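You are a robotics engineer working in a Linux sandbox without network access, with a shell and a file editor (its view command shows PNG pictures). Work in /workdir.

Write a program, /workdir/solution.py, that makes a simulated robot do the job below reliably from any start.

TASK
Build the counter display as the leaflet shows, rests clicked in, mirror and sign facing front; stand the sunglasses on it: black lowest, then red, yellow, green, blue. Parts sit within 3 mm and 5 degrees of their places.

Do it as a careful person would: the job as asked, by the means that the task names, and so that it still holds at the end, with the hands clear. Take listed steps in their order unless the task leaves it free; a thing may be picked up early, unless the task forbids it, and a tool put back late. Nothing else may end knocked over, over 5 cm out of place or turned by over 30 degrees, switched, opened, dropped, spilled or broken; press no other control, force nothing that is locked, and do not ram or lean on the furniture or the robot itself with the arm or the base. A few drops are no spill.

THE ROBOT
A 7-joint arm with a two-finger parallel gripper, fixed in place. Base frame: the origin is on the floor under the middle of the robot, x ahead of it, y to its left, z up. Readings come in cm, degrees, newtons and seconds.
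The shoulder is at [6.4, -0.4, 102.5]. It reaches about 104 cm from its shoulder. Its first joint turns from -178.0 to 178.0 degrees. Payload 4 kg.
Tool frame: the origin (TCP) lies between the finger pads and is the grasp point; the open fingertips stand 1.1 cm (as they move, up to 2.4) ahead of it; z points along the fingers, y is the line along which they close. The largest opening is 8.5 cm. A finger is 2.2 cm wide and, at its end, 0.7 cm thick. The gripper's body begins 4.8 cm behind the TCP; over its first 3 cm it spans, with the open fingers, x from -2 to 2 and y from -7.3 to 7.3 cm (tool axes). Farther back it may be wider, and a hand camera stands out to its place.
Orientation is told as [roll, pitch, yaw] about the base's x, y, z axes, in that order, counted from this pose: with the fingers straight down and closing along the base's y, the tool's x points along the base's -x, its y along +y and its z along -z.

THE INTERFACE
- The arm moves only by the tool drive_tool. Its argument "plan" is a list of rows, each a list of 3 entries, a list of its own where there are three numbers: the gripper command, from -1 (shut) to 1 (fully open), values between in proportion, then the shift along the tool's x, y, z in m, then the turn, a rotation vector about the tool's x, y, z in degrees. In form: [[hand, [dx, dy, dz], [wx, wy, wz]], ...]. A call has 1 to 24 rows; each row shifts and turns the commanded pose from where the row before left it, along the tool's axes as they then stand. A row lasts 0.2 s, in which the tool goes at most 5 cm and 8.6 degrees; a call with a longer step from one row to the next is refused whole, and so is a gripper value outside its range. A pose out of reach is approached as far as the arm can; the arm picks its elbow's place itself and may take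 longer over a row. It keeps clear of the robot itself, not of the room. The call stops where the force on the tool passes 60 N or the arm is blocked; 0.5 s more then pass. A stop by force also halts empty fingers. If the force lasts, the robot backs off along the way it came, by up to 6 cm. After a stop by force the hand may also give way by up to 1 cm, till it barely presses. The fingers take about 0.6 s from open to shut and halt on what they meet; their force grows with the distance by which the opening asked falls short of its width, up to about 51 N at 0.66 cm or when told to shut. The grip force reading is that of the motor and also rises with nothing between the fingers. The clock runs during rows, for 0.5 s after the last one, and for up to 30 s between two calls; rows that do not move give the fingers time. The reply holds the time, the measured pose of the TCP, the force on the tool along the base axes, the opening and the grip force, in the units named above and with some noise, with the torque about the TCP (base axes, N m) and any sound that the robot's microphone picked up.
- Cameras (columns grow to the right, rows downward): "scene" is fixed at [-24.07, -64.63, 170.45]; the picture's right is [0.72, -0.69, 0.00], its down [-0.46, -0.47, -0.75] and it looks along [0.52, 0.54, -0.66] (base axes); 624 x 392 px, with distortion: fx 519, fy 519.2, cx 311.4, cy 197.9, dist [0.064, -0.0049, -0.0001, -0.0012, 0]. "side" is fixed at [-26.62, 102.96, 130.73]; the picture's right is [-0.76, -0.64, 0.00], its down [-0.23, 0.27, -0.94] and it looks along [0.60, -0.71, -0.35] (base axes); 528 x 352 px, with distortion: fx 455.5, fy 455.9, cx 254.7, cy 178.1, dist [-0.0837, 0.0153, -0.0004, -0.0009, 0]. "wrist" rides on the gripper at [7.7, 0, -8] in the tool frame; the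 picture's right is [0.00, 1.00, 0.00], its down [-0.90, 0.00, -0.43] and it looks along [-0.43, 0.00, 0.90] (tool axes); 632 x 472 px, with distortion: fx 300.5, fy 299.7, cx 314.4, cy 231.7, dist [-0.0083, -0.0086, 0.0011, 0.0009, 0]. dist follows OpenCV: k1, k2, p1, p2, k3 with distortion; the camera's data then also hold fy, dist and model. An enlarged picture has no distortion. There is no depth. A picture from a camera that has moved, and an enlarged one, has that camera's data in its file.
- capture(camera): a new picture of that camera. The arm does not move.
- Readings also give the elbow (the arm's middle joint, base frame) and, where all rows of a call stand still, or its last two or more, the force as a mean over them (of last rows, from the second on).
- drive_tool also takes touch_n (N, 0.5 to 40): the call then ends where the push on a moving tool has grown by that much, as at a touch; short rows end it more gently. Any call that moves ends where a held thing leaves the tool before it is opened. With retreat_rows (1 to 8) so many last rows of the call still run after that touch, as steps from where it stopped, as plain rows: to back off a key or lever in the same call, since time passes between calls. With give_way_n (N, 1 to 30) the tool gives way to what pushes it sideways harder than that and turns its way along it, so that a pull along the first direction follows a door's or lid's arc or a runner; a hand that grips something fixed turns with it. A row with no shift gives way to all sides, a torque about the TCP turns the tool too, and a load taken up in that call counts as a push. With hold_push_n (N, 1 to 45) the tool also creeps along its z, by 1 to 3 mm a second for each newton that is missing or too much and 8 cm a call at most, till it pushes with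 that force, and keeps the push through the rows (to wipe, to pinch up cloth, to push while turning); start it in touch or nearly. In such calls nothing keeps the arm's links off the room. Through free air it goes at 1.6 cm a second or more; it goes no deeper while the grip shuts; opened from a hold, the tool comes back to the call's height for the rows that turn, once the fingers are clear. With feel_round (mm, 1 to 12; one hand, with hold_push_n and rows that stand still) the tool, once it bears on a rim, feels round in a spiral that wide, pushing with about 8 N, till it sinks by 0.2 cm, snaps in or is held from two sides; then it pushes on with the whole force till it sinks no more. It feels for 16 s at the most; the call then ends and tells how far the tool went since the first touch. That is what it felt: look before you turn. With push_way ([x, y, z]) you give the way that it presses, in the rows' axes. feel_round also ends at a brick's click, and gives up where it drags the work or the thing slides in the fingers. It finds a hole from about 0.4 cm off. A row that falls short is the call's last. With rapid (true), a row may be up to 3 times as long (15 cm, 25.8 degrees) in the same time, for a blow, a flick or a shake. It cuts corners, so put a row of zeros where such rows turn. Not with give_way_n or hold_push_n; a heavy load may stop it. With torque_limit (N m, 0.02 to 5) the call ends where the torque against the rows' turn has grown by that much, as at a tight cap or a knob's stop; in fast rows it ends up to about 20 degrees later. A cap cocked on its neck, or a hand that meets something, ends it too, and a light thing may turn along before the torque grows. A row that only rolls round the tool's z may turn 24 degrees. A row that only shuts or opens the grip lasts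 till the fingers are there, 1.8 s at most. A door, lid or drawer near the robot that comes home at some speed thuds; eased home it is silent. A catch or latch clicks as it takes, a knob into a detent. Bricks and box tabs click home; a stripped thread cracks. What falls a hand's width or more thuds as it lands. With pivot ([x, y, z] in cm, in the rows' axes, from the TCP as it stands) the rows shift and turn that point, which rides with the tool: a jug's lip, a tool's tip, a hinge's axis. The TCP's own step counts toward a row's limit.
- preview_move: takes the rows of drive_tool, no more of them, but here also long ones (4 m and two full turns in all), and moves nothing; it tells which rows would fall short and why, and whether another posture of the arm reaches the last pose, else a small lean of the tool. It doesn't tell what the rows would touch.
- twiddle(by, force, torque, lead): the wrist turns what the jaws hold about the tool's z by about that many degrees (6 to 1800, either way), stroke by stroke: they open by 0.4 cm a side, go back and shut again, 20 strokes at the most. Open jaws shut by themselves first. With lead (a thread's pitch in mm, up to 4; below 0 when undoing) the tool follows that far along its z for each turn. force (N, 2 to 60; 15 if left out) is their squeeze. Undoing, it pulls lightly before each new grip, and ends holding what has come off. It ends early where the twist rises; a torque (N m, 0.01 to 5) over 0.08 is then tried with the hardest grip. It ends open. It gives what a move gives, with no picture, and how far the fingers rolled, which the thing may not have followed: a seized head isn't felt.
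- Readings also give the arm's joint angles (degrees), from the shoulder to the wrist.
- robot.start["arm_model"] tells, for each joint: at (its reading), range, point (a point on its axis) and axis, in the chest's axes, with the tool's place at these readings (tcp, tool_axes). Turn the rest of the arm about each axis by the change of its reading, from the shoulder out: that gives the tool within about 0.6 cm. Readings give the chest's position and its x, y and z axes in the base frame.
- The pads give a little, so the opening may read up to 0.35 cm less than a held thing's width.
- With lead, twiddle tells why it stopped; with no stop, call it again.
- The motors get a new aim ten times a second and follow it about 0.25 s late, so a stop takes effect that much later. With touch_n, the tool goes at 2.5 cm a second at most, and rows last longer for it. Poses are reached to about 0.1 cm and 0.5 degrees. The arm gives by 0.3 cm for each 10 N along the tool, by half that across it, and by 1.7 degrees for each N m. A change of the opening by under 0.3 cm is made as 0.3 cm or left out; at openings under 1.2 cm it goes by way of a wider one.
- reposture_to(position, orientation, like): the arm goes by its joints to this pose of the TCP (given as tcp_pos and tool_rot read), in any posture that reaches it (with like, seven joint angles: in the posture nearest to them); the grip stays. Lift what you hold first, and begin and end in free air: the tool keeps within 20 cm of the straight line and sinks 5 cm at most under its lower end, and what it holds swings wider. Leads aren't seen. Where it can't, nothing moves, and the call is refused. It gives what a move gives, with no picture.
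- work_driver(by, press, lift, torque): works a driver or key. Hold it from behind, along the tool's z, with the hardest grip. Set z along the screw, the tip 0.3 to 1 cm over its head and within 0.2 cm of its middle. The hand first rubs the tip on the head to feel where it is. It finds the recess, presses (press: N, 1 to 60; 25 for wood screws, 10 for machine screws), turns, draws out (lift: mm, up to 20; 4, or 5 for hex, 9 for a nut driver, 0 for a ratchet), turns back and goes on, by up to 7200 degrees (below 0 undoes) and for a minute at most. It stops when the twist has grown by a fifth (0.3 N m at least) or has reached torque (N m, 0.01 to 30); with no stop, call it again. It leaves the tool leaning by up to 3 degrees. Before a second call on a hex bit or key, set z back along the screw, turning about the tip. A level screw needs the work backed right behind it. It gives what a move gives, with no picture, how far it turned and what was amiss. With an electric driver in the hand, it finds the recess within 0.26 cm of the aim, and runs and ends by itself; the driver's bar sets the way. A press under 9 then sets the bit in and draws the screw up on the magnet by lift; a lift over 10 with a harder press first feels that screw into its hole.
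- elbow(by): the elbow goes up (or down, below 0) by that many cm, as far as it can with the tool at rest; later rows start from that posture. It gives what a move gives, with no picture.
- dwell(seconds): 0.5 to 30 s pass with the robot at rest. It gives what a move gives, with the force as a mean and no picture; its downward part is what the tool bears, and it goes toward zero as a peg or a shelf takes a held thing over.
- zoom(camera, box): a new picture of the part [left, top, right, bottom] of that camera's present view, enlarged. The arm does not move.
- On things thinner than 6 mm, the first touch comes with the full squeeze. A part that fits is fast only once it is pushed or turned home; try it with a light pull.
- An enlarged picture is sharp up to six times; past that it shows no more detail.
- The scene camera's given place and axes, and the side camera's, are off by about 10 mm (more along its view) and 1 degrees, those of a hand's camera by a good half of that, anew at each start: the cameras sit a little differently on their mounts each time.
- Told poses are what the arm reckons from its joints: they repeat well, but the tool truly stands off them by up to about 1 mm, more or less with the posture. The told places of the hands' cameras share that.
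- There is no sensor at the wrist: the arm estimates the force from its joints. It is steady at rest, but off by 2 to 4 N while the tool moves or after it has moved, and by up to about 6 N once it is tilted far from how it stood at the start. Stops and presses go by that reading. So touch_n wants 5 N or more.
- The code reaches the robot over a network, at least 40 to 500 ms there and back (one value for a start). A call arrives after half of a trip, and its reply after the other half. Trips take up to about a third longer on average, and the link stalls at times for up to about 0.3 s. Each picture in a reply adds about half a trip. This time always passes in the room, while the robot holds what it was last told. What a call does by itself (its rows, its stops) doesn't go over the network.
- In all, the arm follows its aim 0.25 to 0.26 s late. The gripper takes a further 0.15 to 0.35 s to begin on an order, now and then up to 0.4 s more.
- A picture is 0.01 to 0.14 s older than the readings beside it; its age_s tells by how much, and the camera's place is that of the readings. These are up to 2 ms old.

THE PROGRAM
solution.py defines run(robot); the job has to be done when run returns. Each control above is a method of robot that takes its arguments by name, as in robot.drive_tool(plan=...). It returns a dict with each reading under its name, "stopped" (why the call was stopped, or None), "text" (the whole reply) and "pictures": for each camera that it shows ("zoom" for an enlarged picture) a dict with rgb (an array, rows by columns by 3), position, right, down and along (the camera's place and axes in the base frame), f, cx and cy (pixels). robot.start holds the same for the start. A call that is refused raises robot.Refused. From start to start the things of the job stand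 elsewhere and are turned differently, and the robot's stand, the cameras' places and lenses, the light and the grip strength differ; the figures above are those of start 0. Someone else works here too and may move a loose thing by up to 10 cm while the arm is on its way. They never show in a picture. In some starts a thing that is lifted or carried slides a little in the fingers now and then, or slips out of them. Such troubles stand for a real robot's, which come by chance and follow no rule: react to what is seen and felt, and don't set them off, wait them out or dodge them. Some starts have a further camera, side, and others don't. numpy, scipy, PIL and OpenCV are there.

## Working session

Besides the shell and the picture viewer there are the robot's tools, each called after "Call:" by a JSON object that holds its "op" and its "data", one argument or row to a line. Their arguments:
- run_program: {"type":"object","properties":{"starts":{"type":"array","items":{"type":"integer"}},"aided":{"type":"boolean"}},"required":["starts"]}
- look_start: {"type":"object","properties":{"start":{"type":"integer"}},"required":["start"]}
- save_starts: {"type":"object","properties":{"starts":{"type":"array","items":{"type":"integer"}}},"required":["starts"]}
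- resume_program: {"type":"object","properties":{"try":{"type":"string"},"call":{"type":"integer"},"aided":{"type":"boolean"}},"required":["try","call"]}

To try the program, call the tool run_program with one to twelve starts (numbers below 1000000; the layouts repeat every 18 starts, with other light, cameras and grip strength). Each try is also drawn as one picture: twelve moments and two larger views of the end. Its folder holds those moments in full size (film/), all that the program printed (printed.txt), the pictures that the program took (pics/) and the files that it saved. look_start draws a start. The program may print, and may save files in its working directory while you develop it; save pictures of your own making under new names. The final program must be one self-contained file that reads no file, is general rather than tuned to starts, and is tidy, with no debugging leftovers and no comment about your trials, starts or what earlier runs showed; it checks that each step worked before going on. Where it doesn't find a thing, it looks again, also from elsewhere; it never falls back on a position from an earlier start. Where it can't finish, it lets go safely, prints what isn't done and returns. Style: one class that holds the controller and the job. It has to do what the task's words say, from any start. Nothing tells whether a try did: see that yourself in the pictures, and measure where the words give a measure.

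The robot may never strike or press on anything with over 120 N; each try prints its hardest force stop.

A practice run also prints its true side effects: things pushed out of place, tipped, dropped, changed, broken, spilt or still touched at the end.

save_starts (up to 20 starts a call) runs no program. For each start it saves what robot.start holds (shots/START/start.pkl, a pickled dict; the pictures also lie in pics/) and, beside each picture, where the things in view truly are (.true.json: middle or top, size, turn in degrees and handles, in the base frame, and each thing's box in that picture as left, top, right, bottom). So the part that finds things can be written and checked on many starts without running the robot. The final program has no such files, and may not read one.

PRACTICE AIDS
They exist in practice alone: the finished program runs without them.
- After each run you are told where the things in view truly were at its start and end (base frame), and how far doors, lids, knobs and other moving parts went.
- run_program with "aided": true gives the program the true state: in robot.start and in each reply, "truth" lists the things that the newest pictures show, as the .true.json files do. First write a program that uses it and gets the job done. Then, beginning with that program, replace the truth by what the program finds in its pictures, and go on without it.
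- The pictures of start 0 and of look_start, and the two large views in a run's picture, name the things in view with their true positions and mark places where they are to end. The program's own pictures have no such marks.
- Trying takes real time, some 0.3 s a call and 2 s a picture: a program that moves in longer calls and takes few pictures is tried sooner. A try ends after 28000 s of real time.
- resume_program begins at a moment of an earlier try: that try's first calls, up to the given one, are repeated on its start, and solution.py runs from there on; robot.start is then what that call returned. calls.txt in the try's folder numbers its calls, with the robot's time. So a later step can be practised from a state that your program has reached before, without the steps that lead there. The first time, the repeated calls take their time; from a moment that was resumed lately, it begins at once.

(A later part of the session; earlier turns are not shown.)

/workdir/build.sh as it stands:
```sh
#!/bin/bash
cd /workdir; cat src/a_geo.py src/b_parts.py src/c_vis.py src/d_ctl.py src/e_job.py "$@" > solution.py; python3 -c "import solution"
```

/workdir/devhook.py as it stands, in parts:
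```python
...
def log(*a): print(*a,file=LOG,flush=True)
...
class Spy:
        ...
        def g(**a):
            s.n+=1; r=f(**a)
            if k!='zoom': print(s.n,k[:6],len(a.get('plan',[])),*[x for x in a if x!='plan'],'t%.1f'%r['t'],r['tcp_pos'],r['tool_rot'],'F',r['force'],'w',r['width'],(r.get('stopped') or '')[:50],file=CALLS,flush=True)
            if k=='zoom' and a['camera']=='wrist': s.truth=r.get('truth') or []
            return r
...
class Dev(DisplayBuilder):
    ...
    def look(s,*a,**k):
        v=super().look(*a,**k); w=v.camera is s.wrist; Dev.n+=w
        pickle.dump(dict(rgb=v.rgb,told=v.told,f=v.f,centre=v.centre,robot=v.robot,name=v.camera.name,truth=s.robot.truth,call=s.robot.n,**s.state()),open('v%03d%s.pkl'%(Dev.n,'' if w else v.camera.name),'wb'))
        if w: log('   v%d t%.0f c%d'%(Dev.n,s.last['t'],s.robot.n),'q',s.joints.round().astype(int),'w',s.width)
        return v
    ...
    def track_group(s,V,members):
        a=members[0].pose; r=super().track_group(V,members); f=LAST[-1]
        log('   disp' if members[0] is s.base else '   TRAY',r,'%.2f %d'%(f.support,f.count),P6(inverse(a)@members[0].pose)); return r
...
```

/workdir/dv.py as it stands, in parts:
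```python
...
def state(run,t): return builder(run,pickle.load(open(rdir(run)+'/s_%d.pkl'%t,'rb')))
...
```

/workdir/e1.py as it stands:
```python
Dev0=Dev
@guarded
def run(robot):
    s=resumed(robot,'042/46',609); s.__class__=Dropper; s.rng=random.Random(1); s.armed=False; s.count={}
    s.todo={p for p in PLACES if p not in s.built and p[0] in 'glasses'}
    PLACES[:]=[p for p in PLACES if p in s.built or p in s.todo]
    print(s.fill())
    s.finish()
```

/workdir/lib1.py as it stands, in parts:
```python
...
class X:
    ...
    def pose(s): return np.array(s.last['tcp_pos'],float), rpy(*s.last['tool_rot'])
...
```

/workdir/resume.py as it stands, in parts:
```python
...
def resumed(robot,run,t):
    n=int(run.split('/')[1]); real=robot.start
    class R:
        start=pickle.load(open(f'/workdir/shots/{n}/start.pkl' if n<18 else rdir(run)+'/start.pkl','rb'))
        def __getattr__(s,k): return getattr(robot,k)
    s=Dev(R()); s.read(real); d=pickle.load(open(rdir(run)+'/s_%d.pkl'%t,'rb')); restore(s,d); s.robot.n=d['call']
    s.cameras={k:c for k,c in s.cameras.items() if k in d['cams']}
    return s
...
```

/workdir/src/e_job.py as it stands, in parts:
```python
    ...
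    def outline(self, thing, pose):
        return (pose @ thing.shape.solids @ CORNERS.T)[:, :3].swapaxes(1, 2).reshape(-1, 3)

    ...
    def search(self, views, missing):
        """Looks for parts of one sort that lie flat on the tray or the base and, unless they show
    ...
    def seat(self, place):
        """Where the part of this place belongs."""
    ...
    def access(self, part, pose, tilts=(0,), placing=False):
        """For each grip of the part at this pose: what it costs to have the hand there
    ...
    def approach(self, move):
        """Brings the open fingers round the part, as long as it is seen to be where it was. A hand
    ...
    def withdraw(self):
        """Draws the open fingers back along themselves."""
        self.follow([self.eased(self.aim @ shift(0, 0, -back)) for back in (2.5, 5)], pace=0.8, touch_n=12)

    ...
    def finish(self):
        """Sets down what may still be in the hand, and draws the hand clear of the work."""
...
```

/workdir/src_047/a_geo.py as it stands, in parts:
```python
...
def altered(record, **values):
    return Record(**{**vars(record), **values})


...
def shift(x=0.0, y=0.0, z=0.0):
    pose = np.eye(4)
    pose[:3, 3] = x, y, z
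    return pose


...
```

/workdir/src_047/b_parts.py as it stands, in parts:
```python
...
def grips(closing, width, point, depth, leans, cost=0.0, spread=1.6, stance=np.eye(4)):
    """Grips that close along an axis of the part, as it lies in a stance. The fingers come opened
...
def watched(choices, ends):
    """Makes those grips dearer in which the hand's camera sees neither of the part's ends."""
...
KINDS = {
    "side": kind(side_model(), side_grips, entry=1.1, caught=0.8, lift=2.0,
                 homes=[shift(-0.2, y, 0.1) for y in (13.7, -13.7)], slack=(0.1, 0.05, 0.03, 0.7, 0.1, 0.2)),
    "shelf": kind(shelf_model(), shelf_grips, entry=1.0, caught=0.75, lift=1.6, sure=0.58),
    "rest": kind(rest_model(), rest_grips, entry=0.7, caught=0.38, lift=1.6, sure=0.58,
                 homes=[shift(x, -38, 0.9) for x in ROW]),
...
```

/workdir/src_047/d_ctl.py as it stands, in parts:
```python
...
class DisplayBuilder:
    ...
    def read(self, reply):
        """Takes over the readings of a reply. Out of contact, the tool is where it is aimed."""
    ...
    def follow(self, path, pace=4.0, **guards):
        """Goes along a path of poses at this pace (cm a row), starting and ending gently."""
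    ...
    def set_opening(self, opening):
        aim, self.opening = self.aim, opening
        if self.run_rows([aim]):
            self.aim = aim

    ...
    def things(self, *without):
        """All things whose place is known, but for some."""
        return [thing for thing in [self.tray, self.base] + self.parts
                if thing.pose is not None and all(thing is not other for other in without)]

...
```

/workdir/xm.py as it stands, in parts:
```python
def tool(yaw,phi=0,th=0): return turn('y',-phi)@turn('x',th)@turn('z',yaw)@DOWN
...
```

```bash
cd /workdir && sed -n 120,330p src/b_parts.py
```

```text
    holders = [(-13.2, 12, y - 1.1, y + 1.1, 0, 1.15) for y in (-13.7, 13.7)]
    holders += [(13.4, 15.6, 20, 36, 0, 1.0), (13.4, 15.6, -39, -18, 0, 2.2)]
    sockets = []
    for x in range(-15, 10, 6):
        holders += [(x - 1.4, x + 1.4, -39.5, -36.5, 0, 0.9),
                    (x + 1.03, x + 1.3, -26.6, -23.8, 0, 4.2),
                    (x - 0.7, x + 1.03, -25.75, -24.65, 0, 1.8),
                    (x - 1.0, x - 0.75, -31.2, -19.2, 0, 0.6)]
        sockets.append(rectangle(x - 0.55, x + 0.55, -38.48, -37.52, 0.9))
    pieces = holders + [(-17.5, 16.5, -40.4, 40.4, -0.9, 0)]
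    return model("wood", pieces, [box_edges(*piece) for piece in pieces] + sockets)


def moved(shape, pose):
    """The shape as seen from a frame in which it has this pose."""
    return Record(solids=pose @ shape.solids, edges=apply(pose, shape.edges), tint=shape.tint)


BASE_SEAT = shift(0, 0, BASE_HEIGHT)
BASE, TRAY = moved(base_model(), BASE_SEAT), tray_model()

# The table, the leaflet that leans behind the tray, and the neighbouring work, in the tray's frame.
SURROUNDINGS = np.concatenate([
    boxes((-20.5, 40, -50, 50, -10, -0.9), (-21, 40, 45, 120, -10, 12), (-40, 40, -120, -52, -10, 30)),
    shift(17.1) @ turn("y", 14.6) @ boxes((0, 3, -5, 90, -1, 30))])


def stances_of(shape):
    """The poses in which a shape lies steadily on a level top, its centre over the origin."""
    points, centre, poses = shape.edges.reshape(-1, 3), centre_of(shape), []
    for *normal, offset in ConvexHull(points).equations:
        pose = spin(Rotation.align_vectors([(0, 0, -1)], [normal])[0].as_rotvec()) @ shift(*-centre)
        height = -offset - centre @ normal
        x, y, z = apply(pose, points).T
        foot = cv2.convexHull(np.float32([x, y]).T[z < 0.02 - height])
        steady = cv2.pointPolygonTest(foot, (0, 0), True) > 0.12 * height
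        if steady and all(pose[2, :3] @ other[2, :3] < 0.97 for other in poses):
            poses.append(shift(0, 0, height) @ pose)
    return poses


def grips(closing, width, point, depth, leans, cost=0.0, spread=1.6, stance=np.eye(4)):
    """Grips that close along an axis of the part, as it lies in a stance. The fingers come opened
    wider by spread, lean about that axis, end at some depth past the point, feel on by sink, and
    open by play to let go. A final grip is fit for setting the part into the display."""
    choices = []
    for lean, heading in itertools.product(leans, (0, 180) if closing == "y" else (90, 270)):
        frame = inverse(stance) @ shift(*point) @ turn(closing, lean) @ turn("z", heading) @ DOWN
        pose = frame @ shift(0, 0, depth - tip_ahead(width))
        choices.append(Record(width=width, spread=spread, play=min(spread, 0.85), cost=cost + abs(lean) / 12,
                              final=True, sink=0, contact=apply(frame, (0, 0, depth / 2)), pose=pose))
    return choices


def changed(choices, **values):
    return [altered(grip, **values) for grip in choices]


def interim(choices):
    """Marks grips as fit for shifting a part on the tray, and hardly for setting it in."""
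    return changed(choices, final=False)


def corner(lean):
    """How far the lower corner of a leaning fingertip stands below its middle."""
    return 1.1 * abs(np.sin(np.radians(lean)))


def across(shape, stance, places, leans):
    """Grips from above across a long part that lies in a stance."""
    x, _, z = apply(stance, shape.edges.reshape(-1, 3)).T
    tips = max(z.max() - 1.6, min(z.max() / 5, 0.15))
    low, high = x[z > tips].min(), x[z > tips].max()
    return [grip for y, lean in itertools.product(places, leans) for spread, cost in ((1.6, 0), (0.7, 3))
            for grip in grips("x", high - low, ((low + high) / 2, y, tips + corner(lean)), 0, [lean],
                              cost + y ** 2 / 12, spread, stance)]


def endwise(width, point, leans, cost, spread=2):
    """Grips on a part's front and back from either end; their leans count from the level upward."""
    x, y, z = point
    return [grip for side in (-1, 1) for grip in grips("x", width, (x, -side * z, y), 1.5, np.multiply(side, leans),
                                                       cost, spread, turn("x", 90 * side))]


def watched(choices, ends):
    """Makes those grips dearer in which the hand's camera sees neither of the part's ends."""
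    for grip in choices:
        x, _, z = apply(inverse(grip.pose), ends).T
        bearing = np.degrees(np.arctan2(7.7 - x, z + 8))
        grip.cost += 0 if ((bearing > -8) & (bearing < 29)).any() else 4
    return choices


def side_grips(_):
    """By its faces or, where it has fallen flat, by its back edge and a step, its post or a tab."""
    faces = [grip for grip in grips("y", 0.6, (3.8, 0, 11.1), 3, (0, -10, -20), spread=2) if grip.pose[0, 0] < 0]
    spots = ((9.6, 12.6, 6.8, (0, 15, 28), 0), (12, 17, 2, (0, 15, 28), 4),
             (3.8, 12.3, 1.6, [0], 8), (-1, 9.5, 1.6, [0], 9))
    edges = [grip for x, z, width, leans, cost in spots for lean in leans for face in (-1, 1)
             for grip in grips("x", width, (x, -face * z, corner(lean) - 0.2), 0, [face * lean],
                               cost, 1.0, turn("x", 90 * face))]
    return faces + interim(edges)


def shelf_grips(shape):
    board = across(shape, np.eye(4), (0, -2.5, 2.5, -5, 5, -8.2, 8.2), range(-40, 41, 10))
    others = [grip for y in (0, -2.5, 2.5, -5, 5) for lean in (0, -10, 10)
              for grip in grips("x", 0.26, (-1.37, y, 0.98 + corner(lean)), 0, [lean], 7 + abs(y) / 2)]
    for stance in stances_of(shape):
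        if stance[2, 2] < 0.5:
            others += across(shape, stance, (0, -5, 5), (0, -20, 20))
    others += endwise(3.0, (0, 9.5, 0.85), (0, 20, 40), 3, 1.6)
    return watched(board + interim(others), [(0, -8.2, 0.9), (0, 8.2, 0.9)])


def rest_grips(_):
    block = [grip for lean, z in ((0, 0.85), (-10, 0.95), (-20, 1.08), (-32, 1.25), (-45, 1.25),
                                  (-58, 1.0), (-72, 0.95), (-90, 0.95))
             for grip in grips("y", 1.2, (0.3 - 1.1 * np.cos(np.radians(lean)), 0, z), 0, [lean])]
    edges = grips("y", 2.8, (0.85, 0, 2.3), 0.9, (0, -20, 20, 35, 45, 55, 70, 90), 3)
    edges += [grip for lean in (35, 45, 55, 65, 78, 90, 105, 120) for z in (0.7, 1.4, 2.1, 2.8)
              for spread, cost in ((1.6, 5), (0.8, 8))
              for grip in grips("y", 2.8, (0.1 + 1.1 * abs(np.cos(np.radians(lean))), 0, z), 0, [lean], cost, spread)]
    faces = grips("x", 0.3, (0.85, 0, 3.4), 0.6, (0, -30, 30, -45, 45, -60, 60, -90, 90), 5)
    return block[:8] + interim(block[8:] + edges + faces)


def plate_grips(half, height, places):
    return watched([grip for y in places
                    for grip in grips("x", 0.3, (0, y, height), 1.5, range(-48, 49, 12), abs(y) / 4, 2)],
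                   [(0, -half, height), (0, half, height)])


def sign_grips(shape):
    """By its top edge or, where it has fallen, by an end or by its thin edges. For those the
    fingertips sink till they touch the ground."""
    lying = [grip for stance in stances_of(shape) for grip in across(shape, stance, (0, -4, 4), range(-30, 31, 10))]
    ends = endwise(0.3, (0, 6.9, 3.4), (40, 50, 60), 3)
    return plate_grips(7, 3.4, (0, -2.5, 2.5, -5, 5)) + interim(changed(lying, sink=0.35) + ends)


def mirror_grips(_):
    """By its top edge or, where it has fallen, by an end."""
    ends = [grip for z in (4, 6.5, 9) for grip in endwise(0.3, (0, 9.5, z), (0, 20, 40), 3)]
    return plate_grips(9.5, 11, (0, -3, 3, -5.5, 5.5, -7.8, 7.8)) + interim(ends)


def glasses_grips(shape):
    """Across the frame and the folded temples or, where there is little room, on the rim alone."""
    choices = changed([grip for y in (-3.6, 3.6) for grip in grips("x", 1.3, (0.25, y, 4.8), 2.1, (0, -10, 10))],
                      play=1.6)
    for y in (-3.0, 3.0):
        choices += grips("x", 0.4, (-0.23, y, 4.8), 0.55, [0], 8, stance=about((-0.23, y, 0), turn("z", 1.4 * y)))
    lying = [grip for stance in stances_of(shape) for grip in across(shape, stance, (-3.6, 3.6), (0, -15, 15, -30, 30))]
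    return choices + interim(lying + endwise(1.05, (0.28, 6.3, 4.3), (25, 35, 45), 3))


def varied(choices, shape, random, count=1500):
    """Grips for tight places: like some of the given ones, but leaning otherwise, shifted along the
    part and less wide open."""
    def gaps(grip, opening, pieces):
        return clearance((grip.pose @ hand_boxes(opening))[pieces, None], shape.solids)

    result = []
    for grip in random.choice(choices, count):
        lean, aside, back = random.uniform((-20, -0.8, 0), (20, 0.8, 0.6))
        pose = about(grip.contact, spin(np.radians(lean) * grip.pose[:3, 1])) @ grip.pose @ shift(aside, 0, -back)
        grip = altered(grip, pose=pose, spread=0.7, play=0.7, cost=grip.cost + 4, final=False)
        if gaps(grip, grip.width + 0.5, slice(None)).min() > 0 and gaps(grip, grip.width - 0.8, [0, 2]).max() < -0.2:
            result.append(grip)
    return result


def kind(shape, grips_of, entry, caught, lift, homes=(), play=0, nose=0, sure=0.15,
         pick_tilts=(0,), place_tilts=(0,), slack=(0.05, 0.05, 0.03, 0.2, 0.2, 0.3)):
    """What there is to know of one kind of part.

    entry, caught: the heights over its seat at which it meets the seat, and is safely in it.
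    lift: how far it is drawn up from where it was taken.
    homes: its places in the tray's holders.
    play: how far it tilts in its holder; nose: the height of the point that enters its seat first.
    sure: how well its edges of every direction have to show in a picture, compared with their mean.
    pick_tilts, place_tilts: the tilts toward the robot at which it may be taken and set in.
    slack: how far it can move in its seat.
    """
    return Record(**locals(), grips=grips_of(shape), stances=stances_of(shape))


ROW = range(-15, 10, 6)
KINDS = {
    "side": kind(side_model(), side_grips, entry=1.1, caught=0.8, lift=2.0,
                 homes=[shift(-0.2, y, 0.1) for y in (13.7, -13.7)], slack=(0.1, 0.05, 0.03, 0.7, 0.1, 0.2)),
    "shelf": kind(shelf_model(), shelf_grips, entry=1.0, caught=0.75, lift=1.6, sure=0.58),
    "rest": kind(rest_model(), rest_grips, entry=0.7, caught=0.38, lift=1.6, sure=0.58,
                 homes=[shift(x, -38, 0.9) for x in ROW]),
    "sign": kind(sign_model(), sign_grips, entry=1.1, caught=0.85, lift=1.8, homes=[shift(14.5, 28, 0.1)],
                 play=3, pick_tilts=(0, 3, 6, 9, 12), slack=(0.05, 0.15, 0.03, 0.2, 2, 0.3)),
    "mirror": kind(mirror_model(), mirror_grips, entry=3.8, caught=0.9, lift=2.8, homes=[shift(14.5, -28.5, 0.1)],
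                   play=2, nose=1.4, pick_tilts=(0, 2, 4), place_tilts=(0, 2, 4, 6, 8, 10, 13, 15, 17, 19),
                   slack=(0.05, 0.1, 0.03, 0.2, 1, 0.3)),
    "glasses": kind(glasses_model(), glasses_grips, entry=1.9, caught=0.4, lift=2.6, play=6,
                    homes=[shift(x - 0.3, -25.2, 0) @ turn("y", 4) for x in ROW], pick_tilts=(2, 6),
                    place_tilts=(3, 5, 7), slack=(0.15, 0.3, 0.05, 0.5, 3, 1.5))}

# Places at the tray's front from which a lying part's end reaches past the table's edge.
LEDGES = [shift(-16.2, y, 0) @ turn("z", 90 + slant) for y in (24, 33) for slant in (-40, -20, 20, 40)]

# The places to fill, in the leaflet's order.
PLACES = ([("side", 0), ("side", 1)] + [(name, step) for name in ("shelf", "rest") for step in range(5)]
          + [("sign", 0), ("mirror", 0)] + [("glasses", step) for step in range(5)])
```

```bash
cd /workdir && cat src/d_ctl.py
```

```text
# ---------------------------------------------------------------------------- the job


class DisplayBuilder:
    """Drives the arm, keeps track of the parts by sight, and builds the display."""

    def __init__(self, robot):
        self.robot = robot
        self.heard = ""
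        self.read(robot.start)
        self.opening = self.width
        self.arm = robot.start["arm_model"]
        self.chest = shift(*robot.start["chest position"])
        self.chest[:3, :3] = np.array(robot.start["chest axes"]).T
        points = apply(self.chest, self.arm["point"])
        self.shoulder = np.r_[points[0, :2], points[1, 2]]
        self.upper_arm = np.linalg.norm(points[3] - points[1])
        self.forearm = np.linalg.norm(points[5] - points[3])
        self.hand_length = np.linalg.norm(apply(self.chest, self.arm["tcp"]) - points[5])
        self.cameras = {name: Record(name=name, told=camera_pose(picture), mount=np.eye(4), wood=None,
                                     f=picture["f"], centre=np.array([picture["cx"], picture["cy"]]),
                                     size=np.array(picture["rgb"].shape[1::-1]))
                        for name, picture in robot.start["pictures"].items()}
        self.wrist = self.cameras.pop("wrist")
        self.wrist_seat = inverse(self.tool) @ self.wrist.told
        self.tray, self.base = Record(shape=TRAY, pose=None), Record(shape=BASE, pose=None)
        self.room = np.zeros((0, 4, 4))
        self.parts = []
        for name, number in PLACES:
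            colour = GLASSES_ORDER[number] if name == "glasses" else None
            shape = Record(**vars(KINDS[name].shape))
            if colour:
                shape.tint, shape.body = TINTS[colour], TINTS[colour] + shape.body
            self.parts.append(Record(name=name, colour=colour, kind=KINDS[name], shape=shape,
                                     pose=None, last=None, hunch=None, place=None, sits=False, clicked=False,
                                     failed=[]))
        self.held = None
        self.built = {}
        self.doubt = None
        self.random = np.random.default_rng(0)

    # ------------------------------------------------------------------------ the arm

    def read(self, reply):
        """Takes over the readings of a reply. Out of contact, the tool is where it is aimed."""
        self.tool = shift(*reply["tcp_pos"])
        self.tool[:3, :3] = Rotation.from_euler("xyz", reply["tool_rot"], degrees=True).as_matrix()
        self.aim = self.tool = self.tool @ DOWN
        self.width = reply["width"]
        self.force = np.array(reply["force"])
        self.joints = np.array(reply["joint angles"])
        self.elbow = np.array(reply["elbow"])
        self.stopped = reply.get("stopped")
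        lines = reply.get("text", "").splitlines()
        self.fell_short = any(line.startswith("out of reach") for line in lines)
        self.heard += " ".join(line for line in lines if line.startswith("heard"))

    def posture(self, poses):
        """For tool poses, with the elbow up: the room left before the arm's limits (negative
        where it can't get there), the wrist's bend and the last joint's angle."""
        poses = np.array(poses)
        way = poses[:, :3, 2]
        span = poses[:, :3, 3] - self.hand_length * way - self.shoulder
        length = np.linalg.norm(span, axis=1, keepdims=True)
        ahead = span / length
        up = (0, 0, 1) - ahead * ahead[:, 2:]
        up /= np.linalg.norm(up, axis=1, keepdims=True)
        near = (length ** 2 + self.upper_arm ** 2 - self.forearm ** 2) / (2 * length)
        elbow = near * ahead + np.sqrt(np.maximum(self.upper_arm ** 2 - near ** 2, 0)) * up
        forward = (elbow * span)[:, :2].sum(1) / np.linalg.norm(span[:, :2], axis=1)
        forearm = span - elbow
        forearm /= np.linalg.norm(forearm, axis=1, keepdims=True)
        bend = np.degrees(np.arccos(np.clip((forearm * way).sum(1), -1, 1)))
        roll = np.degrees(np.arctan2((forearm * poses[:, :3, 1]).sum(1),
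                                     (forearm * poses[:, :3, 0]).sum(1)))
        room = np.min([self.upper_arm + self.forearm - 0.7 - length[:, 0], length[:, 0] - 27,
                       (112 - bend) / 2, (bend - 12) / 2, forward - 3], axis=0)
        return room, bend, roll

    def eased(self, pose):
        """The pose, leaned about the TCP just enough to be in reach."""
        if self.posture([pose])[0][0] >= 0:
            return pose
        out = pose[:3, 3] - self.shoulder
        axis = np.cross(out, (0, 0, 1)) / np.linalg.norm(out[:2])
        angles = np.radians(sorted(np.arange(-40, 60, 0.5), key=abs))
        poses = np.tile(pose, (len(angles), 1, 1))
        poses[:, :3, :3] = Rotation.from_rotvec(angles[:, None] * axis).as_matrix() @ pose[:3, :3]
        too_flat = poses[:, 2, 2] > max(pose[2, 2], -0.5) + 1e-6
        return poses[np.argmax(np.minimum(self.posture(poses)[0], 0) - 100 * too_flat)]

    def run_rows(self, poses, **guards):
        """Leads the tool through the poses, one row each. Tells whether it went all the way."""
        grip = float(np.clip(self.opening / 4.25 - 1, -1, 1))
        poses = list(poses) + [poses[-1]]
        for first in range(0, len(poses), 24):
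            batch = poses[first:first + 24]
            steps = [inverse(a) @ b for a, b in zip([self.aim] + batch, batch)]
            plan = [[grip, (step[:3, 3] / 100).tolist(), np.degrees(rotation_vector(step)).tolist()]
                    for step in steps]
            self.read(self.robot.drive_tool(plan=plan, **guards))
            if self.stopped or self.fell_short:
                return False
            if first + 24 < len(poses):
                self.aim = batch[-1]
        return True

    def follow(self, path, pace=4.0, **guards):
        """Goes along a path of poses at this pace (cm a row), starting and ending gently."""
        path = [self.aim] + list(path)
        costs = [max(distance, angle / 1.8) for distance, angle in map(difference, path, path[1:])]
        marks = np.r_[0, np.cumsum(costs)]
        stops, done = [], 0.0
        while done < marks[-1] - 1e-6 or not stops:
            done = min(marks[-1], done + min(pace, 1.2 + done, 0.8 + (marks[-1] - done) / 2))
            stops.append(done)
        poses = []
        for stop in stops:
            index = int(np.clip(np.searchsorted(marks, stop) - 1, 0, len(costs) - 1))
            share = (stop - marks[index]) / costs[index] if costs[index] > 1e-9 else 1.0
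            start, end = path[index], path[index + 1]
            pose = start @ spin(rotation_vector(inverse(start) @ end) * share)
            pose[:3, 3] = start[:3, 3] + (end[:3, 3] - start[:3, 3]) * share
            poses.append(pose)
        return self.run_rows(poses, **guards)

    def settle(self, pose):
        """Takes out what is left between the tool and a pose that it has been sent to."""
        for _ in range(2):
            distance, angle = difference(self.tool, pose)
            if distance < 0.07 and angle < 0.3:
                break
            self.follow([pose], pace=1.0)

    def set_opening(self, opening):
        aim, self.opening = self.aim, opening
        if self.run_rows([aim]):
            self.aim = aim

    def joints_for(self, pose):
        """Joint angles that put the tool at this pose with the elbow up."""
        span = pose[:3, 3] - self.hand_length * pose[:3, 2] - self.shoulder
        _, bend, roll = self.posture([pose])
        length, a, b = np.linalg.norm(span), self.upper_arm, self.forearm
        lift = np.arccos(span[2] / length) - np.arccos((a * a + length ** 2 - b * b) / (2 * a * length))
        fold = np.pi - np.arccos((a * a + b * b - length ** 2) / (2 * a * b))
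        return np.array([np.degrees(np.arctan2(span[1], span[0])), np.degrees(lift), 0,
                         np.degrees(fold), 0, bend[0], np.clip(roll[0], -170, 170)])

    def twisted(self):
        """Tells whether the wrist is bent backward or far aside, or the elbow has swung out."""
        return self.joints[5] < 0 or np.abs(self.joints[[2, 4]]).max() > 80

    def straighten(self):
        """Lifts the hand high over the work, and there turns it upright, with the elbow up and the
        wrist unwound."""
        height = self.shoulder[2] + 14
        self.follow([self.eased(shift(0, 0, rise) @ self.aim)
                     for rise in np.linspace(0, max(height - self.tool[2, 3], 0), 12)[1:]])
        x, y = self.tool[:2, 3] - self.shoulder[:2]
        bearing = np.clip(np.degrees(np.arctan2(y, x)), -45, 45)
        for swing, radius in itertools.product((bearing, 0), (42, 52)):
            pose = shift(*self.shoulder[:2], height) @ turn("z", swing) @ shift(radius) @ turn("z", 180)
            with contextlib.suppress(self.robot.Refused):
                return self.read(self.robot.reposture_to(
                    position=pose[:3, 3].tolist(), orientation=[0, 0, float(swing % 360 - 180)],
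                    like=self.joints_for(pose @ DOWN).tolist()))

    def raise_elbow(self):
        """The elbow sags to one side as the hand turns; this brings it back up."""
        sag = self.shoulder[2] + self.upper_arm * np.cos(np.radians(self.joints_for(self.tool)[1])) - self.elbow[2]
        if sag > 2.5:
            with contextlib.suppress(self.robot.Refused):
                self.read(self.robot.elbow(by=float(sag)))

    def lift(self, height, **guards):
        return self.follow([self.eased(shift(0, 0, height) @ self.aim)], **guards)

    def unload(self, free):
        """Backs off until the tool bears no more than it did in free air."""
        for _ in range(4):
            load = self.force[2] - free[2]
            if load < 3.5:
                break
            self.lift((load - 1) / 24, pace=0.5)

    # ------------------------------------------------------------------------ the room

    def pose_of(self, thing):
        """A thing's pose is kept in the tool's frame while it is held."""
        return self.tool @ thing.pose if thing is self.held else thing.pose

    def put(self, thing, pose):
        thing.pose = inverse(self.tool) @ pose if thing is self.held else pose

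    def things(self, *without):
        """All things whose place is known, but for some."""
        return [thing for thing in [self.tray, self.base] + self.parts
                if thing.pose is not None and all(thing is not other for other in without)]

    def solids(self, *without):
        return np.concatenate([self.room] + [self.pose_of(thing) @ thing.shape.solids
                                             for thing in self.things(*without)])

    def gaps(self, poses, limit=2.0):
        """How far the hand, and what it holds, would be from everything else at these poses."""
        body = hand_boxes(max(self.width, self.opening))
        if self.held:
            body = np.concatenate([body, self.held.pose @ self.held.shape.solids])
        return clearance(np.array(poses)[:, None] @ body, self.solids(self.held), limit)

    def route(self, goal, height, back):
        """A path to the goal: up to a height, drawn back toward the robot, across, and down."""
        corners = [self.aim]
        for pose in (self.aim, goal):
            if height or back:
                corners.append(shift(-back, 0, max(height - pose[2, 3], 0)) @ pose)
        corners.append(goal)
        best = None
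        for extra in (0, 1, -1):
            path = []
            for index, (start, end) in enumerate(zip(corners, corners[1:])):
                turns = extra if index == len(corners) // 2 - 1 else 0
                distance, angle = difference(start, end)
                count = int(max(distance / 1.5, (angle + 360 * abs(turns)) / 5)) + 1
                path += glide(start, end, np.arange(1, count + 1) / count, turns)
            path = [self.eased(pose) for pose in path[:-1]] + [goal]
            roll = np.unwrap(np.r_[self.joints[6], self.posture([self.aim] + path)[2]], period=360)[1:]
            strain = np.abs(np.diff(roll)).sum() + 3 * max(abs(roll[-1]) - 165, 0)
            strain += 1000 * (np.abs(roll[1:]).max() > max(200, abs(roll[0]) + 5))
            if best is None or strain < best[0]:
                best = strain, path
            if strain < 120:
                break
        return best[1]

    def clear_route(self, goal):
        """The shortest of some routes to the goal that keeps clear of the room."""
        ends = self.gaps([self.aim, goal])
        floor = (goal if self.tray.pose is None else self.tray.pose)[2, 3]
        low = max(self.aim[2, 3], goal[2, 3])
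        choices = [(0, 0)] + sorted(((max(low, floor + 10) + rise, back) for rise in (0, 4, 9, 15, 22, 30)
                                     for back in (0, 6, 14)), key=lambda choice: choice[0] + 0.7 * choice[1])
        best = None
        for height, back in choices:
            path = self.route(goal, height, back)
            points = np.array(path)[:, :3, 3]
            wanted = np.minimum(ends[0] + 0.15 * np.linalg.norm(points - self.aim[:3, 3], axis=1),
                                ends[1] + 0.15 * np.linalg.norm(points - goal[:3, 3], axis=1))
            spare = (self.gaps(path) - np.minimum(wanted - 0.15, 1.8)).min()
            spare = min(spare, self.posture(path)[0].min() + 0.5)
            if best is None or spare > best[0]:
                best = spare, path
            if spare >= 0:
                break
        return best[1]

    def travel(self, goal):
        """Goes to the goal, from a fresh posture if the arm gets stuck. Tells whether it is there."""
        arrived = self.follow(self.clear_route(goal))
        if self.fell_short and (self.twisted() or abs(self.joints[6]) > 172):
            self.straighten()
            arrived = self.follow(self.clear_route(goal))
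        if arrived and self.gaps([goal])[0] > 1:
            self.raise_elbow()
        if arrived and max(np.divide(difference(self.tool, goal), (0.3, 1.0))) > 1:
            arrived = self.follow([goal])
        return arrived

    # ------------------------------------------------------------------------ looking

    def look(self, points=None, margin=1.0, camera=None):
        """A picture, from the hand's camera if no other is named, enlarged to these points."""
        camera = camera or self.wrist
        body = self.tool @ grown(hand_boxes(self.width), 0.15)
        if camera is self.wrist:
            place, body = self.tool @ self.wrist_seat, body[:13]
        else:
            joints = [self.shoulder - (0, 0, 30), self.shoulder, self.elbow,
                      apply(self.tool, (0, 0, -self.hand_length))]
            place = camera.told
            body = np.concatenate([body] + [beam(*ends, 5.5) for ends in zip(joints, joints[1:])])
        size = camera.size
        low, extent = np.zeros(2), size.astype(float)
        if points is not None:
            pixels, depth = project(Record(pose=place @ camera.mount, **vars(camera)), np.reshape(points, (-1, 3)))
            border = (margin * camera.f / depth)[:, None]
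            first = np.clip((pixels - border).min(0), 0, size)
            last = np.clip((pixels + border).max(0), 0, size)
            extent = size * np.clip(((last - first) / size).max(), 0.18, 1)
            low = np.clip((first + last - extent) / 2, 0, size - extent)
        box = np.r_[low, low + extent].round().astype(int).tolist()
        return make_view(self.robot.zoom(camera=camera.name, box=box)["pictures"]["zoom"], camera, body)
```

```bash
cd /workdir && cat > t32.py <<'EOF'
import re,glob,sys
name=sys.argv[1]
for r in sorted(glob.glob('runs/03[2469]_start*')+glob.glob('runs/04[27]_start*')):
    try: L=open(r+'/log.txt').read(); M={int(l.split()[0]):l for l in open(r+'/moves.txt')}
    except Exception: continue
    for m in re.finditer(r'MOVE t\d+ c(\d+) %s .*dir (\[.*?\]) .*tilts (\d+)'%name,L):
        c=int(m.group(1)); out=[]; shut=False
        for k in range(c+1,c+16):
            if k not in M: continue
            l=M[k]; w=float(re.search(r' w ([\d.-]+)',l).group(1)); p=eval(re.search(r't[\d.]+ (\[.*?\])',l).group(1)); F=eval(re.search(r'F (\[.*?\])',l).group(1))
            if w<0.7 and not shut: shut=True; z0=p[2]; F0=F; out.append('w%.2f'%w); continue
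            if shut:
                if 'touch_n' not in l: break
                out.append('dz%.1f Fz%.0f w%.2f'%(p[2]-z0,F[2]-F0[2],w))
        print(r[5:],'L%d'%(int(r.split('start')[1])%18),'tilt',m.group(3),m.group(2),' | '.join(out))
EOF
python3 t32.py sign; cat resume.py mk.sh
```

```text
032_start20 L2 tilt 9 [ 0.   -0.21 -0.98] w0.33 | dz1.8 Fz-2 w0.30
032_start22 L4 tilt 9 [ 0.    0.21 -0.98] w0.32 | dz1.9 Fz-1 w0.29
032_start24 L6 tilt 12 [ 0.    0.41 -0.91] w0.36 | dz0.0 Fz-7 w0.36 | dz0.1 Fz-6 w0.32 | dz1.0 Fz-6 w0.32 | dz3.7 Fz1 w0.29
032_start27 L9 tilt 9 [ 0.    0.21 -0.98] w0.32 | dz1.9 Fz-2 w0.29
032_start28 L10 tilt 9 [ 0.    0.21 -0.98] w0.32 | dz1.8 Fz-0 w0.28
032_start29 L11 tilt 9 [ 0.   -0.21 -0.98] w0.32 | dz1.8 Fz-3 w0.29
034_start19 L1 tilt 9 [ 0.    0.21 -0.98] w0.32 | dz1.7 Fz-0 w0.28
034_start21 L3 tilt 9 [ 0.    0.21 -0.98] w0.33 | dz1.9 Fz-1 w0.29
034_start23 L5 tilt 9 [ 0.    0.21 -0.98] w0.29 | dz1.8 Fz-3 w0.29
034_start26 L8 tilt 9 [ 0.    0.21 -0.98] w0.32 | dz1.8 Fz-0 w0.28
034_start28 L10 tilt 9 [ 0.    0.21 -0.98] w0.32 | dz1.8 Fz-1 w0.28
034_start30 L12 tilt 9 [ 0.    0.21 -0.98] w0.33 | dz1.7 Fz-2 w0.27
034_start31 L13 tilt 12 [ 0.    0.21 -0.98] w0.31 | dz1.9 Fz-4 w0.29
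034_start32 L14 tilt 9 [ 0.    0.21 -0.98] w0.32 | dz1.8 Fz-2 w0.28
034_start33 L15 tilt 9 [ 0.    0.21 -0.98] w0.32 | dz1.9 Fz-2 w0.29
034_start34 L16 tilt 9 [ 0.    0.21 -0.98] w0.32 | dz1.9 Fz-0 w0.27
034_start35 L17 tilt 9 [ 0.    0.21 -0.98] w0.32 | dz1.8 Fz-2 w0.28
039_start3 L3 tilt 0 [-1.  0. -0.] w0.00
042_start38 L2 tilt 9 [ 0.    0.21 -0.98] w0.33 | dz1.9 Fz-1 w0.28
042_start39 L3 tilt 9 [ 0.    0.21 -0.98] w0.32 | dz1.1 Fz-5 w0.32 | dz1.7 Fz-5 w0.32
042_start39 L3 tilt 6 [ 0.    0.41 -0.91] w0.28 | dz1.8 Fz-1 w0.28
042_start40 L4 tilt 9 [ 0.    0.21 -0.98] w0.33 | dz1.8 Fz-2 w0.26
042_start41 L5 tilt 9 [ 0.    0.21 -0.98] w0.31 | dz1.8 Fz-0 w0.27
042_start42 L6 tilt 12 [ 0.    0.41 -0.91] w0.36 | dz0.0 Fz-5 w0.36 | dz0.0 Fz-4 w0.33 | dz0.8 Fz-5 w0.33 | dz2.9 Fz1 w0.27
042_start43 L7 tilt 9 [ 0.    0.21 -0.98] w0.32 | dz1.8 Fz-2 w0.29
042_start44 L8 tilt 9 [ 0.    0.21 -0.98] w0.31 | dz1.8 Fz-1 w0.28
042_start45 L9 tilt 9 [ 0.    0.21 -0.98] w0.32 | dz1.8 Fz-1 w0.29
042_start46 L10 tilt 9 [ 0.    0.21 -0.98] w0.31 | dz1.8 Fz-2 w0.29
042_start47 L11 tilt 9 [ 0.    0.21 -0.98] w0.32 | dz1.9 Fz-0 w0.29
042_start48 L12 tilt 9 [ 0.    0.21 -0.98] w0.31 | dz1.8 Fz-1 w0.29
047_start49 L13 tilt 12 [ 0.    0.21 -0.98] w0.36 | dz0.0 Fz-7 w0.36 | dz0.9 Fz-8 w0.36 | dz0.6 Fz-6 w0.31 | dz3.2 Fz0 w0.00
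047_start49 L13 tilt 9 [ 0.    0.41 -0.91] 
047_start50 L14 tilt 9 [ 0.    0.21 -0.98] w0.28 | dz1.8 Fz-1 w0.28
047_start51 L15 tilt 9 [ 0.    0.21 -0.98] w0.32 | dz1.9 Fz1 w0.29
047_start52 L16 tilt 9 [ 0.    0.21 -0.98] w0.32 | dz1.8 Fz-1 w0.28
047_start53 L17 tilt 9 [ 0.    0.21 -0.98] w0.31 | dz1.8 Fz-1 w0.27
047_start54 L0 tilt 9 [ 0.   -0.21 -0.98] w0.32 | dz1.9 Fz-2 w0.29
047_start55 L1 tilt 9 [ 0.    0.21 -0.98] w0.32 | dz1.8 Fz-0 w0.29
047_start56 L2 tilt 9 [ 0.    0.21 -0.98] w0.26 | dz1.8 Fz-3 w0.26
047_start57 L3 tilt 9 [ 0.    0.21 -0.98] w0.32 | dz1.2 Fz-8 w0.28 | dz2.3 Fz-1 w0.28
047_start58 L4 tilt 9 [ 0.  0. -1.] w0.31 | dz1.8 Fz1 w0.29
047_start59 L5 tilt 9 [ 0.    0.21 -0.98] w0.32 | dz1.7 Fz-1 w0.27
047_start60 L6 tilt 12 [ 0.    0.41 -0.91] w0.30 | dz1.8 Fz-2 w0.27

import glob
def rdir(run): return glob.glob('/workdir/runs/%s'%run.replace('/','_start'))[0]
def restore(s,d):
    s.tray.pose,s.base.pose,s.room,s.opening=d['tray'],d['base'],d['room'],d['opening']
    for c in [s.wrist,*s.cameras.values()]:
        if c.name in d['cams']: c.mount,c.wood=d['cams'][c.name]
    s.built={}; s.held=None
    pool,s.parts=s.parts,[]
    for (n,c,pose,place,h),k in zip(d['parts'],d['clicked']):
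        p=[q for q in pool if (q.name,q.colour)==(n,c) and all(q is not o for o in s.parts)][0]; s.parts.append(p)
        p.pose,p.place,p.clicked=pose,place,k
        if place: s.built[place]=p; p.sits=True
        if h: s.held=p; p.handled=True; p.pose=inverse(d['tool'])@pose
    return s

def resumed(robot,run,t):
    n=int(run.split('/')[1]); real=robot.start
    class R:
        start=pickle.load(open(f'/workdir/shots/{n}/start.pkl' if n<18 else rdir(run)+'/start.pkl','rb'))
        def __getattr__(s,k): return getattr(robot,k)
    s=Dev(R()); s.read(real); d=pickle.load(open(rdir(run)+'/s_%d.pkl'%t,'rb')); restore(s,d); s.robot.n=d['call']
    s.cameras={k:c for k,c in s.cameras.items() if k in d['cams']}
    return s
SHOTS=[]
def snap(s,part,label,cams=('side',),margin=3):
    for c in cams:
        v=DisplayBuilder.__mro__[1].look(s,s.outline(part,s.pose_of(part)),margin,s.cameras.get(c))
        im=v.rgb[:,:,::-1].copy(); cv2.putText(im,label,(5,25),0,.8,(0,255,0),2); SHOTS.append(cv2.resize(im,(420,290),interpolation=cv2.INTER_AREA))
    ims=SHOTS+[SHOTS[0]*0]*(-len(SHOTS)%3)
    cv2.imwrite('sheet.png',np.vstack([np.hstack(ims[i:i+3]) for i in range(0,len(ims),3)]))
def guarded(f):
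    def run(robot):
        global _run
        _run=f; _devrun(robot)
    return run
_devrun=run
#!/bin/bash
# mk.sh RUN T NAME NUM : resume after a drop
cat > e1.py <<EOT
@guarded
def run(robot):
    s=resumed(robot,'$1',$2)
    if s.held: s.lose(s.held); s.set_opening(3.0)
    PLACES[:]=[p for p in PLACES if p in s.built or p==('$3',$4)]
    print(s.fill())
    s.finish()
EOT
./build.sh devhook.py resume.py e1.py; rm -f log.txt moves.txt
```

```bash
cd /workdir && export OMP_NUM_THREADS=1 && cat > t33.py <<'EOF'
exec(open('/workdir/dv.py').read())
import sys
for run,t in (('047/49',481),('047/60',525),('047/57',611),('047/53',608),('047/55',529)):
    s=state(run,t); p=[q for q in s.parts if q.name=='sign'][0]
    print(run)
    for depth,spread in ((1.5,2),(1.5,1.2),(1.0,1.2)):
        G=watched([g for y in (0,-2.5,2.5,-5,5) for g in grips("x",0.3,(0,y,3.4),depth,range(-48,49,12),abs(y)/4,spread)],[(0,-7,3.4),(0,7,3.4)])
        p.kind=altered(KINDS['sign'],grips=G)
        pl=s.access(p,s.seat(('sign',0)),(0,),True)[0]
        o=''
        for tilt in (3,4.5,6,7.5,9,10.5,12):
            c=s.access(p,p.pose,(tilt,))[0]+pl+[g.cost for g in G]; i=np.argmin(c)
            o+=' | %.1f: '%tilt+('%.1f y%.0f l%.0f'%(c[i],G[i].contact[1],np.degrees(np.arcsin(G[i].pose[1,2]))) if np.isfinite(c[i]) else '-')
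        print('  ',depth,spread,o)
EOF
python3 t33.py; grep -n "def hand_boxes" -A32 src/a_geo.py; grep -n "def sign_model" -A8 src/b_parts.py
```

```text
047/49
   1.5 2  | 3.0: - | 4.5: - | 6.0: - | 7.5: - | 9.0: 13.4 y-2 l24 | 10.5: 7.4 y-5 l12 | 12.0: 4.7 y-2 l12
   1.5 1.2  | 3.0: - | 4.5: - | 6.0: - | 7.5: - | 9.0: 13.1 y-2 l24 | 10.5: 7.4 y-5 l12 | 12.0: 4.7 y-2 l12
   1.0 1.2  | 3.0: - | 4.5: - | 6.0: - | 7.5: 11.8 y-2 l24 | 9.0: 5.7 y-2 l24 | 10.5: 3.2 y-2 l24 | 12.0: 3.0 y-2 l24
047/60
   1.5 2  | 3.0: - | 4.5: - | 6.0: - | 7.5: - | 9.0: 19.4 y-5 l24 | 10.5: 10.7 y-2 l24 | 12.0: 8.5 y-2 l24
   1.5 1.2  | 3.0: - | 4.5: - | 6.0: - | 7.5: - | 9.0: 19.1 y-5 l24 | 10.5: 10.6 y-2 l24 | 12.0: 8.5 y-2 l24
   1.0 1.2  | 3.0: - | 4.5: - | 6.0: - | 7.5: 17.0 y-5 l24 | 9.0: 10.9 y-5 l24 | 10.5: 4.3 y-2 l24 | 12.0: 3.6 y-2 l24
047/57
   1.5 2  | 3.0: - | 4.5: - | 6.0: - | 7.5: - | 9.0: 8.8 y-5 l12 | 10.5: 7.0 y-5 l12 | 12.0: 4.7 y-2 l12
   1.5 1.2  | 3.0: - | 4.5: - | 6.0: - | 7.5: - | 9.0: 8.8 y-5 l12 | 10.5: 7.0 y-5 l12 | 12.0: 4.7 y-2 l12
   1.0 1.2  | 3.0: - | 4.5: - | 6.0: - | 7.5: 11.5 y-2 l24 | 9.0: 5.9 y-2 l24 | 10.5: 3.3 y-2 l24 | 12.0: 3.1 y-2 l24
047/53
   1.5 2  | 3.0: - | 4.5: - | 6.0: - | 7.5: - | 9.0: 8.0 y-5 l12 | 10.5: 6.7 y-5 l12 | 12.0: 4.3 y-2 l12
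   1.5 1.2  | 3.0: - | 4.5: - | 6.0: - | 7.5: - | 9.0: 8.0 y-5 l12 | 10.5: 6.7 y-5 l12 | 12.0: 4.3 y-2 l12
   1.0 1.2  | 3.0: - | 4.5: - | 6.0: - | 7.5: 9.8 y-2 l24 | 9.0: 4.9 y-2 l24 | 10.5: 2.9 y-2 l24 | 12.0: 2.9 y-2 l24
047/55
   1.5 2  | 3.0: - | 4.5: - | 6.0: - | 7.5: 9.7 y-5 l0 | 9.0: 6.0 y-2 l12 | 10.5: 3.9 y-2 l12 | 12.0: 3.9 y-2 l12
   1.5 1.2  | 3.0: - | 4.5: - | 6.0: - | 7.5: 9.5 y-5 l0 | 9.0: 5.9 y-2 l12 | 10.5: 3.9 y-2 l12 | 12.0: 3.9 y-2 l12
   1.0 1.2  | 3.0: - | 4.5: - | 6.0: 11.7 y-5 l0 | 7.5: 6.4 y-2 l12 | 9.0: 3.2 y-2 l12 | 10.5: 2.8 y-2 l12 | 12.0: 2.8 y-2 l12
140:def hand_boxes(width):
141-    """The hand at this opening, in the tool frame. The first four boxes are the fingers."""
142-    def link(start, end, radius, half_x):
143-        way = end - start
144-        length = np.linalg.norm(way)
145-        return (shift(0, *start) @ turn("x", np.degrees(np.arctan2(way[1], way[0])))
146-                @ boxes((-half_x, half_x, -radius / 2, length + radius / 2, -radius, radius)))
147-
148-    inner, tip = width / 2, tip_ahead(width)
149-    pivot = np.array([inner + 0.75, tip - 4.45])
150-    outer = pivot + (1.8, -0.65)
151-    swing = 0.8 * (1 - width / 8.5) - 0.13
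152-    knuckle = np.array([3.06 + 3.18 * np.cos(swing), -8.37 + 3.18 * np.sin(swing)])
153-    finger = boxes((-1.1, 1.1, inner, inner + 0.7, tip - 3.75, tip),
154-                   (-1.1, 1.1, inner + 0.7, inner + 1.3, tip - 4.4, tip - 0.65))
155-    links = np.concatenate([link(pivot + (0.2, 0.7), outer, 0.55, 1.4),
156-                            link(outer, knuckle, 0.55, 1.2),
157-                            link(knuckle, np.array([3.06, -8.37]), 0.65, 1.2),
158-                            link(pivot, np.array([1.32, -7.77]), 0.55, 1.95)])
159-    body = boxes((-2, 2, -4.2, 4.2, -10.2, -4.8), (-3.75, 3.75, -3.75, 3.75, -14, -8.3),
160-                 (-5.4, -3.1, -1.5, 1.5, -12.2, -8.3), (3, 7.6, -4.8, 4.8, -16.4, -14.1),
161-                 (-4.6, 4.6, -4.6, 4.6, -36, -14), (3.7, 9.7, -1.4, 1.4, -11.7, -8.3))
162-    other = turn("z", 180)
163-    return np.concatenate([finger, other @ finger, links, other @ links, body])
164-
165-
166-def attitude(pose):
167-    """Splits a tool orientation into its lean from the vertical and its turn about it."""
168-    axis = np.cross([0, 0, -1], pose[:3, 2])
169-    angle = np.arccos(np.clip(-pose[2, 2], -1, 1))
170-    lean = axis * angle / max(np.linalg.norm(axis), 1e-9)
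171-    upright = spin(-lean) @ pose @ DOWN
172-    return lean, np.degrees(np.arctan2(upright[1, 0], upright[0, 0]))
91:def sign_model():
92-    plate = (-0.15, 0.15, -7, 7, 0, 3.4)
93-    return model("white and teal", [plate], [box_edges(*plate)])
94-
95-
96-def mirror_model():
97-    outline = mirrored([(7.82, 0), (7.82, 1.4), (8.58, 1.4), (8.58, 0), (9.5, 0), (9.5, 10.2),
98-                        (9.27, 10.77), (8.7, 11)])
99-    return model("black", [(-0.15, 0.15, -9.5, 9.5, 0, 11)], [plate_edges(outline, 0, 0.15)])
```

```bash
cd /workdir && cat > e1.py <<'EOF'
@guarded
def run(robot):
    s=resumed(robot,'047/49',481); p=[q for q in s.parts if q.name=='sign'][0]
    for depth,y,lean,tilt,ask in ((1.0,-2.5,24,9,0),(1.0,-2.5,24,10.5,0),(1.0,-2.5,24,12,0),(0.7,-2.5,24,12,0),(1.5,-2.5,24,9,0),(1.0,-5,24,9,0),(1.5,-5,12,10.5,0),(1.5,-2.5,12,12,0.17),(1.5,-2.5,12,12,0)):
        g=[g for g in grips("x",0.3,(0,y,3.4),depth,[lean],0,2) if g.pose[1,0]<0][0]
        m=Record(part=p,grip=g,pick_tilt=tilt,place=None); s.doubt=None
        if not(s.approach(m) or s.approach(m)): print('no approach',depth,y,lean,tilt); continue
        f0=s.force; s.set_opening(ask); w=s.width; z=s.tool[2,3]; start=s.tool; f1=s.force; gf=s.last['grip_force']
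        s.follow([shift(0,0,.6)@s.aim],pace=.3,touch_n=14)
        print(depth,y,lean,tilt,ask,'w',w,s.width,'gf',gf,'Fshut',(f1-f0).round(),'dz %.2f'%(s.tool[2,3]-z),'F',(s.force-f0).round())
        s.follow([start],pace=.3,touch_n=8); s.set_opening(1.6); s.withdraw()
        s.track_group([s.look(s.outline(p,p.pose),6)],s.things())
    s.finish()
EOF
./build.sh devhook.py resume.py e1.py; rm -f log.txt moves.txt
```

```text
(no output)
```

Call:
{"op": "resume_program", "data": {
  "try": "047_start49",
  "call": 337
}}

```text
start 49: the program ran to its end; ended at 624 s after 91 calls; force stops 0; side effects: none; picture: runs/048_start49/film.png
truly, at the start (base frame, cm): stepped side middle [65.1, 21.2, 84.3], turned -90.0 degrees; stepped side middle [65.1, -6.2, 84.3], turned -90.0 degrees; display shelf middle [49.8, 35.5, 75.6], turned -90.0 degrees; black display sunglasses middle [68.1, -17.7, 77.3], turned -90.0 degrees; display shelf middle [55.8, 35.5, 75.6], turned -90.0 degrees; red display sunglasses middle [50.1, -17.7, 77.3], turned -90.0 degrees; display shelf middle [60.9, 32.3, 75.6], turned -87.0 degrees; yellow display sunglasses middle [74.1, -17.7, 77.3], turned -90.0 degrees; display shelf middle [67.8, 35.5, 75.6], turned -90.0 degrees; green display sunglasses middle [56.1, -17.7, 77.3], turned -90.0 degrees; display shelf middle [73.8, 35.5, 75.6], turned -90.0 degrees; blue display sunglasses middle [62.1, -17.7, 77.3], turned -90.0 degrees; display mirror middle [79.8, -21.0, 80.5], turned -90.0 degrees; name sign middle [79.8, 35.5, 76.7], turned -90.0 degrees; nose rest middle [50.3, -30.5, 77.6], turned -90.0 degrees; nose rest middle [56.3, -30.5, 77.6], turned -90.0 degrees
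truly, at the end (base frame, cm): stepped side middle [66.3, 15.3, 84.7], turned -91.0 degrees; stepped side middle [66.0, -1.1, 84.7], turned -91.0 degrees; display shelf middle [55.6, 7.3, 78.8], turned -91.0 degrees; black display sunglasses middle [68.2, -17.7, 77.3], turned -90.0 degrees; display shelf middle [70.0, 7.0, 87.2], turned -91.0 degrees; red display sunglasses middle [50.2, -17.7, 77.3], turned -90.0 degrees; display shelf middle [65.2, 7.1, 84.4], turned -91.0 degrees; yellow display sunglasses middle [74.2, -17.7, 77.3], turned -90.0 degrees; display shelf middle [60.3, 7.2, 81.6], turned -91.0 degrees; green display sunglasses middle [56.2, -17.7, 77.3], turned -90.0 degrees; display shelf middle [74.7, 6.9, 90.0], turned -91.0 degrees; blue display sunglasses middle [62.2, -17.7, 77.3], turned -90.0 degrees; display mirror middle [79.9, -21.0, 80.5], turned -90.0 degrees; name sign middle [79.9, 35.5, 76.7], turned -90.0 degrees; nose rest middle [55.5, 7.3, 80.8], turned -91.0 degrees; nose rest middle [60.2, 7.2, 83.6], turned -91.0 degrees
1.0 -2.5 24 9 0 w 0.31 0.31 gf 35.8 Fshut [-4. -2.  1.] dz 0.41 F [-3. -0. -2.]
1.0 -2.5 24 10.5 0 w 0.31 0.31 gf 36.4 Fshut [-2. -2. -0.] dz 0.18 F [ 1.  3. -8.]
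1.0 -2.5 24 12 0 w 0.31 0.31 gf 35.6 Fshut [-6. -1.  2.] dz 0.42 F [-7.  1.  0.]
0.7 -2.5 24 12 0 w 0.36 0.36 gf 35.7 Fshut [-3.  0.  2.] dz 0.23 F [ 1.  4. -5.]
1.5 -2.5 24 9 0 w 0.31 0.31 gf 35.5 Fshut [-0.  0. -1.] dz 0.05 F [ 1. -1. -6.]
no approach 1.0 -5 24 9
1.5 -5 12 10.5 0 w 0.36 0.36 gf 35.7 Fshut [-3. -1.  0.] dz 0.36 F [-1.  3. -5.]
1.5 -2.5 12 12 0.17 w 0.31 0.31 gf 35.6 Fshut [-4. -1.  1.] dz 0.56 F [-4. -1. -3.]
1.5 -2.5 12 12 0 w 0.31 0.31 gf 35.5 Fshut [-4. -3.  0.] dz 0.56 F [-5. -2. -2.]
notes  real 303
```

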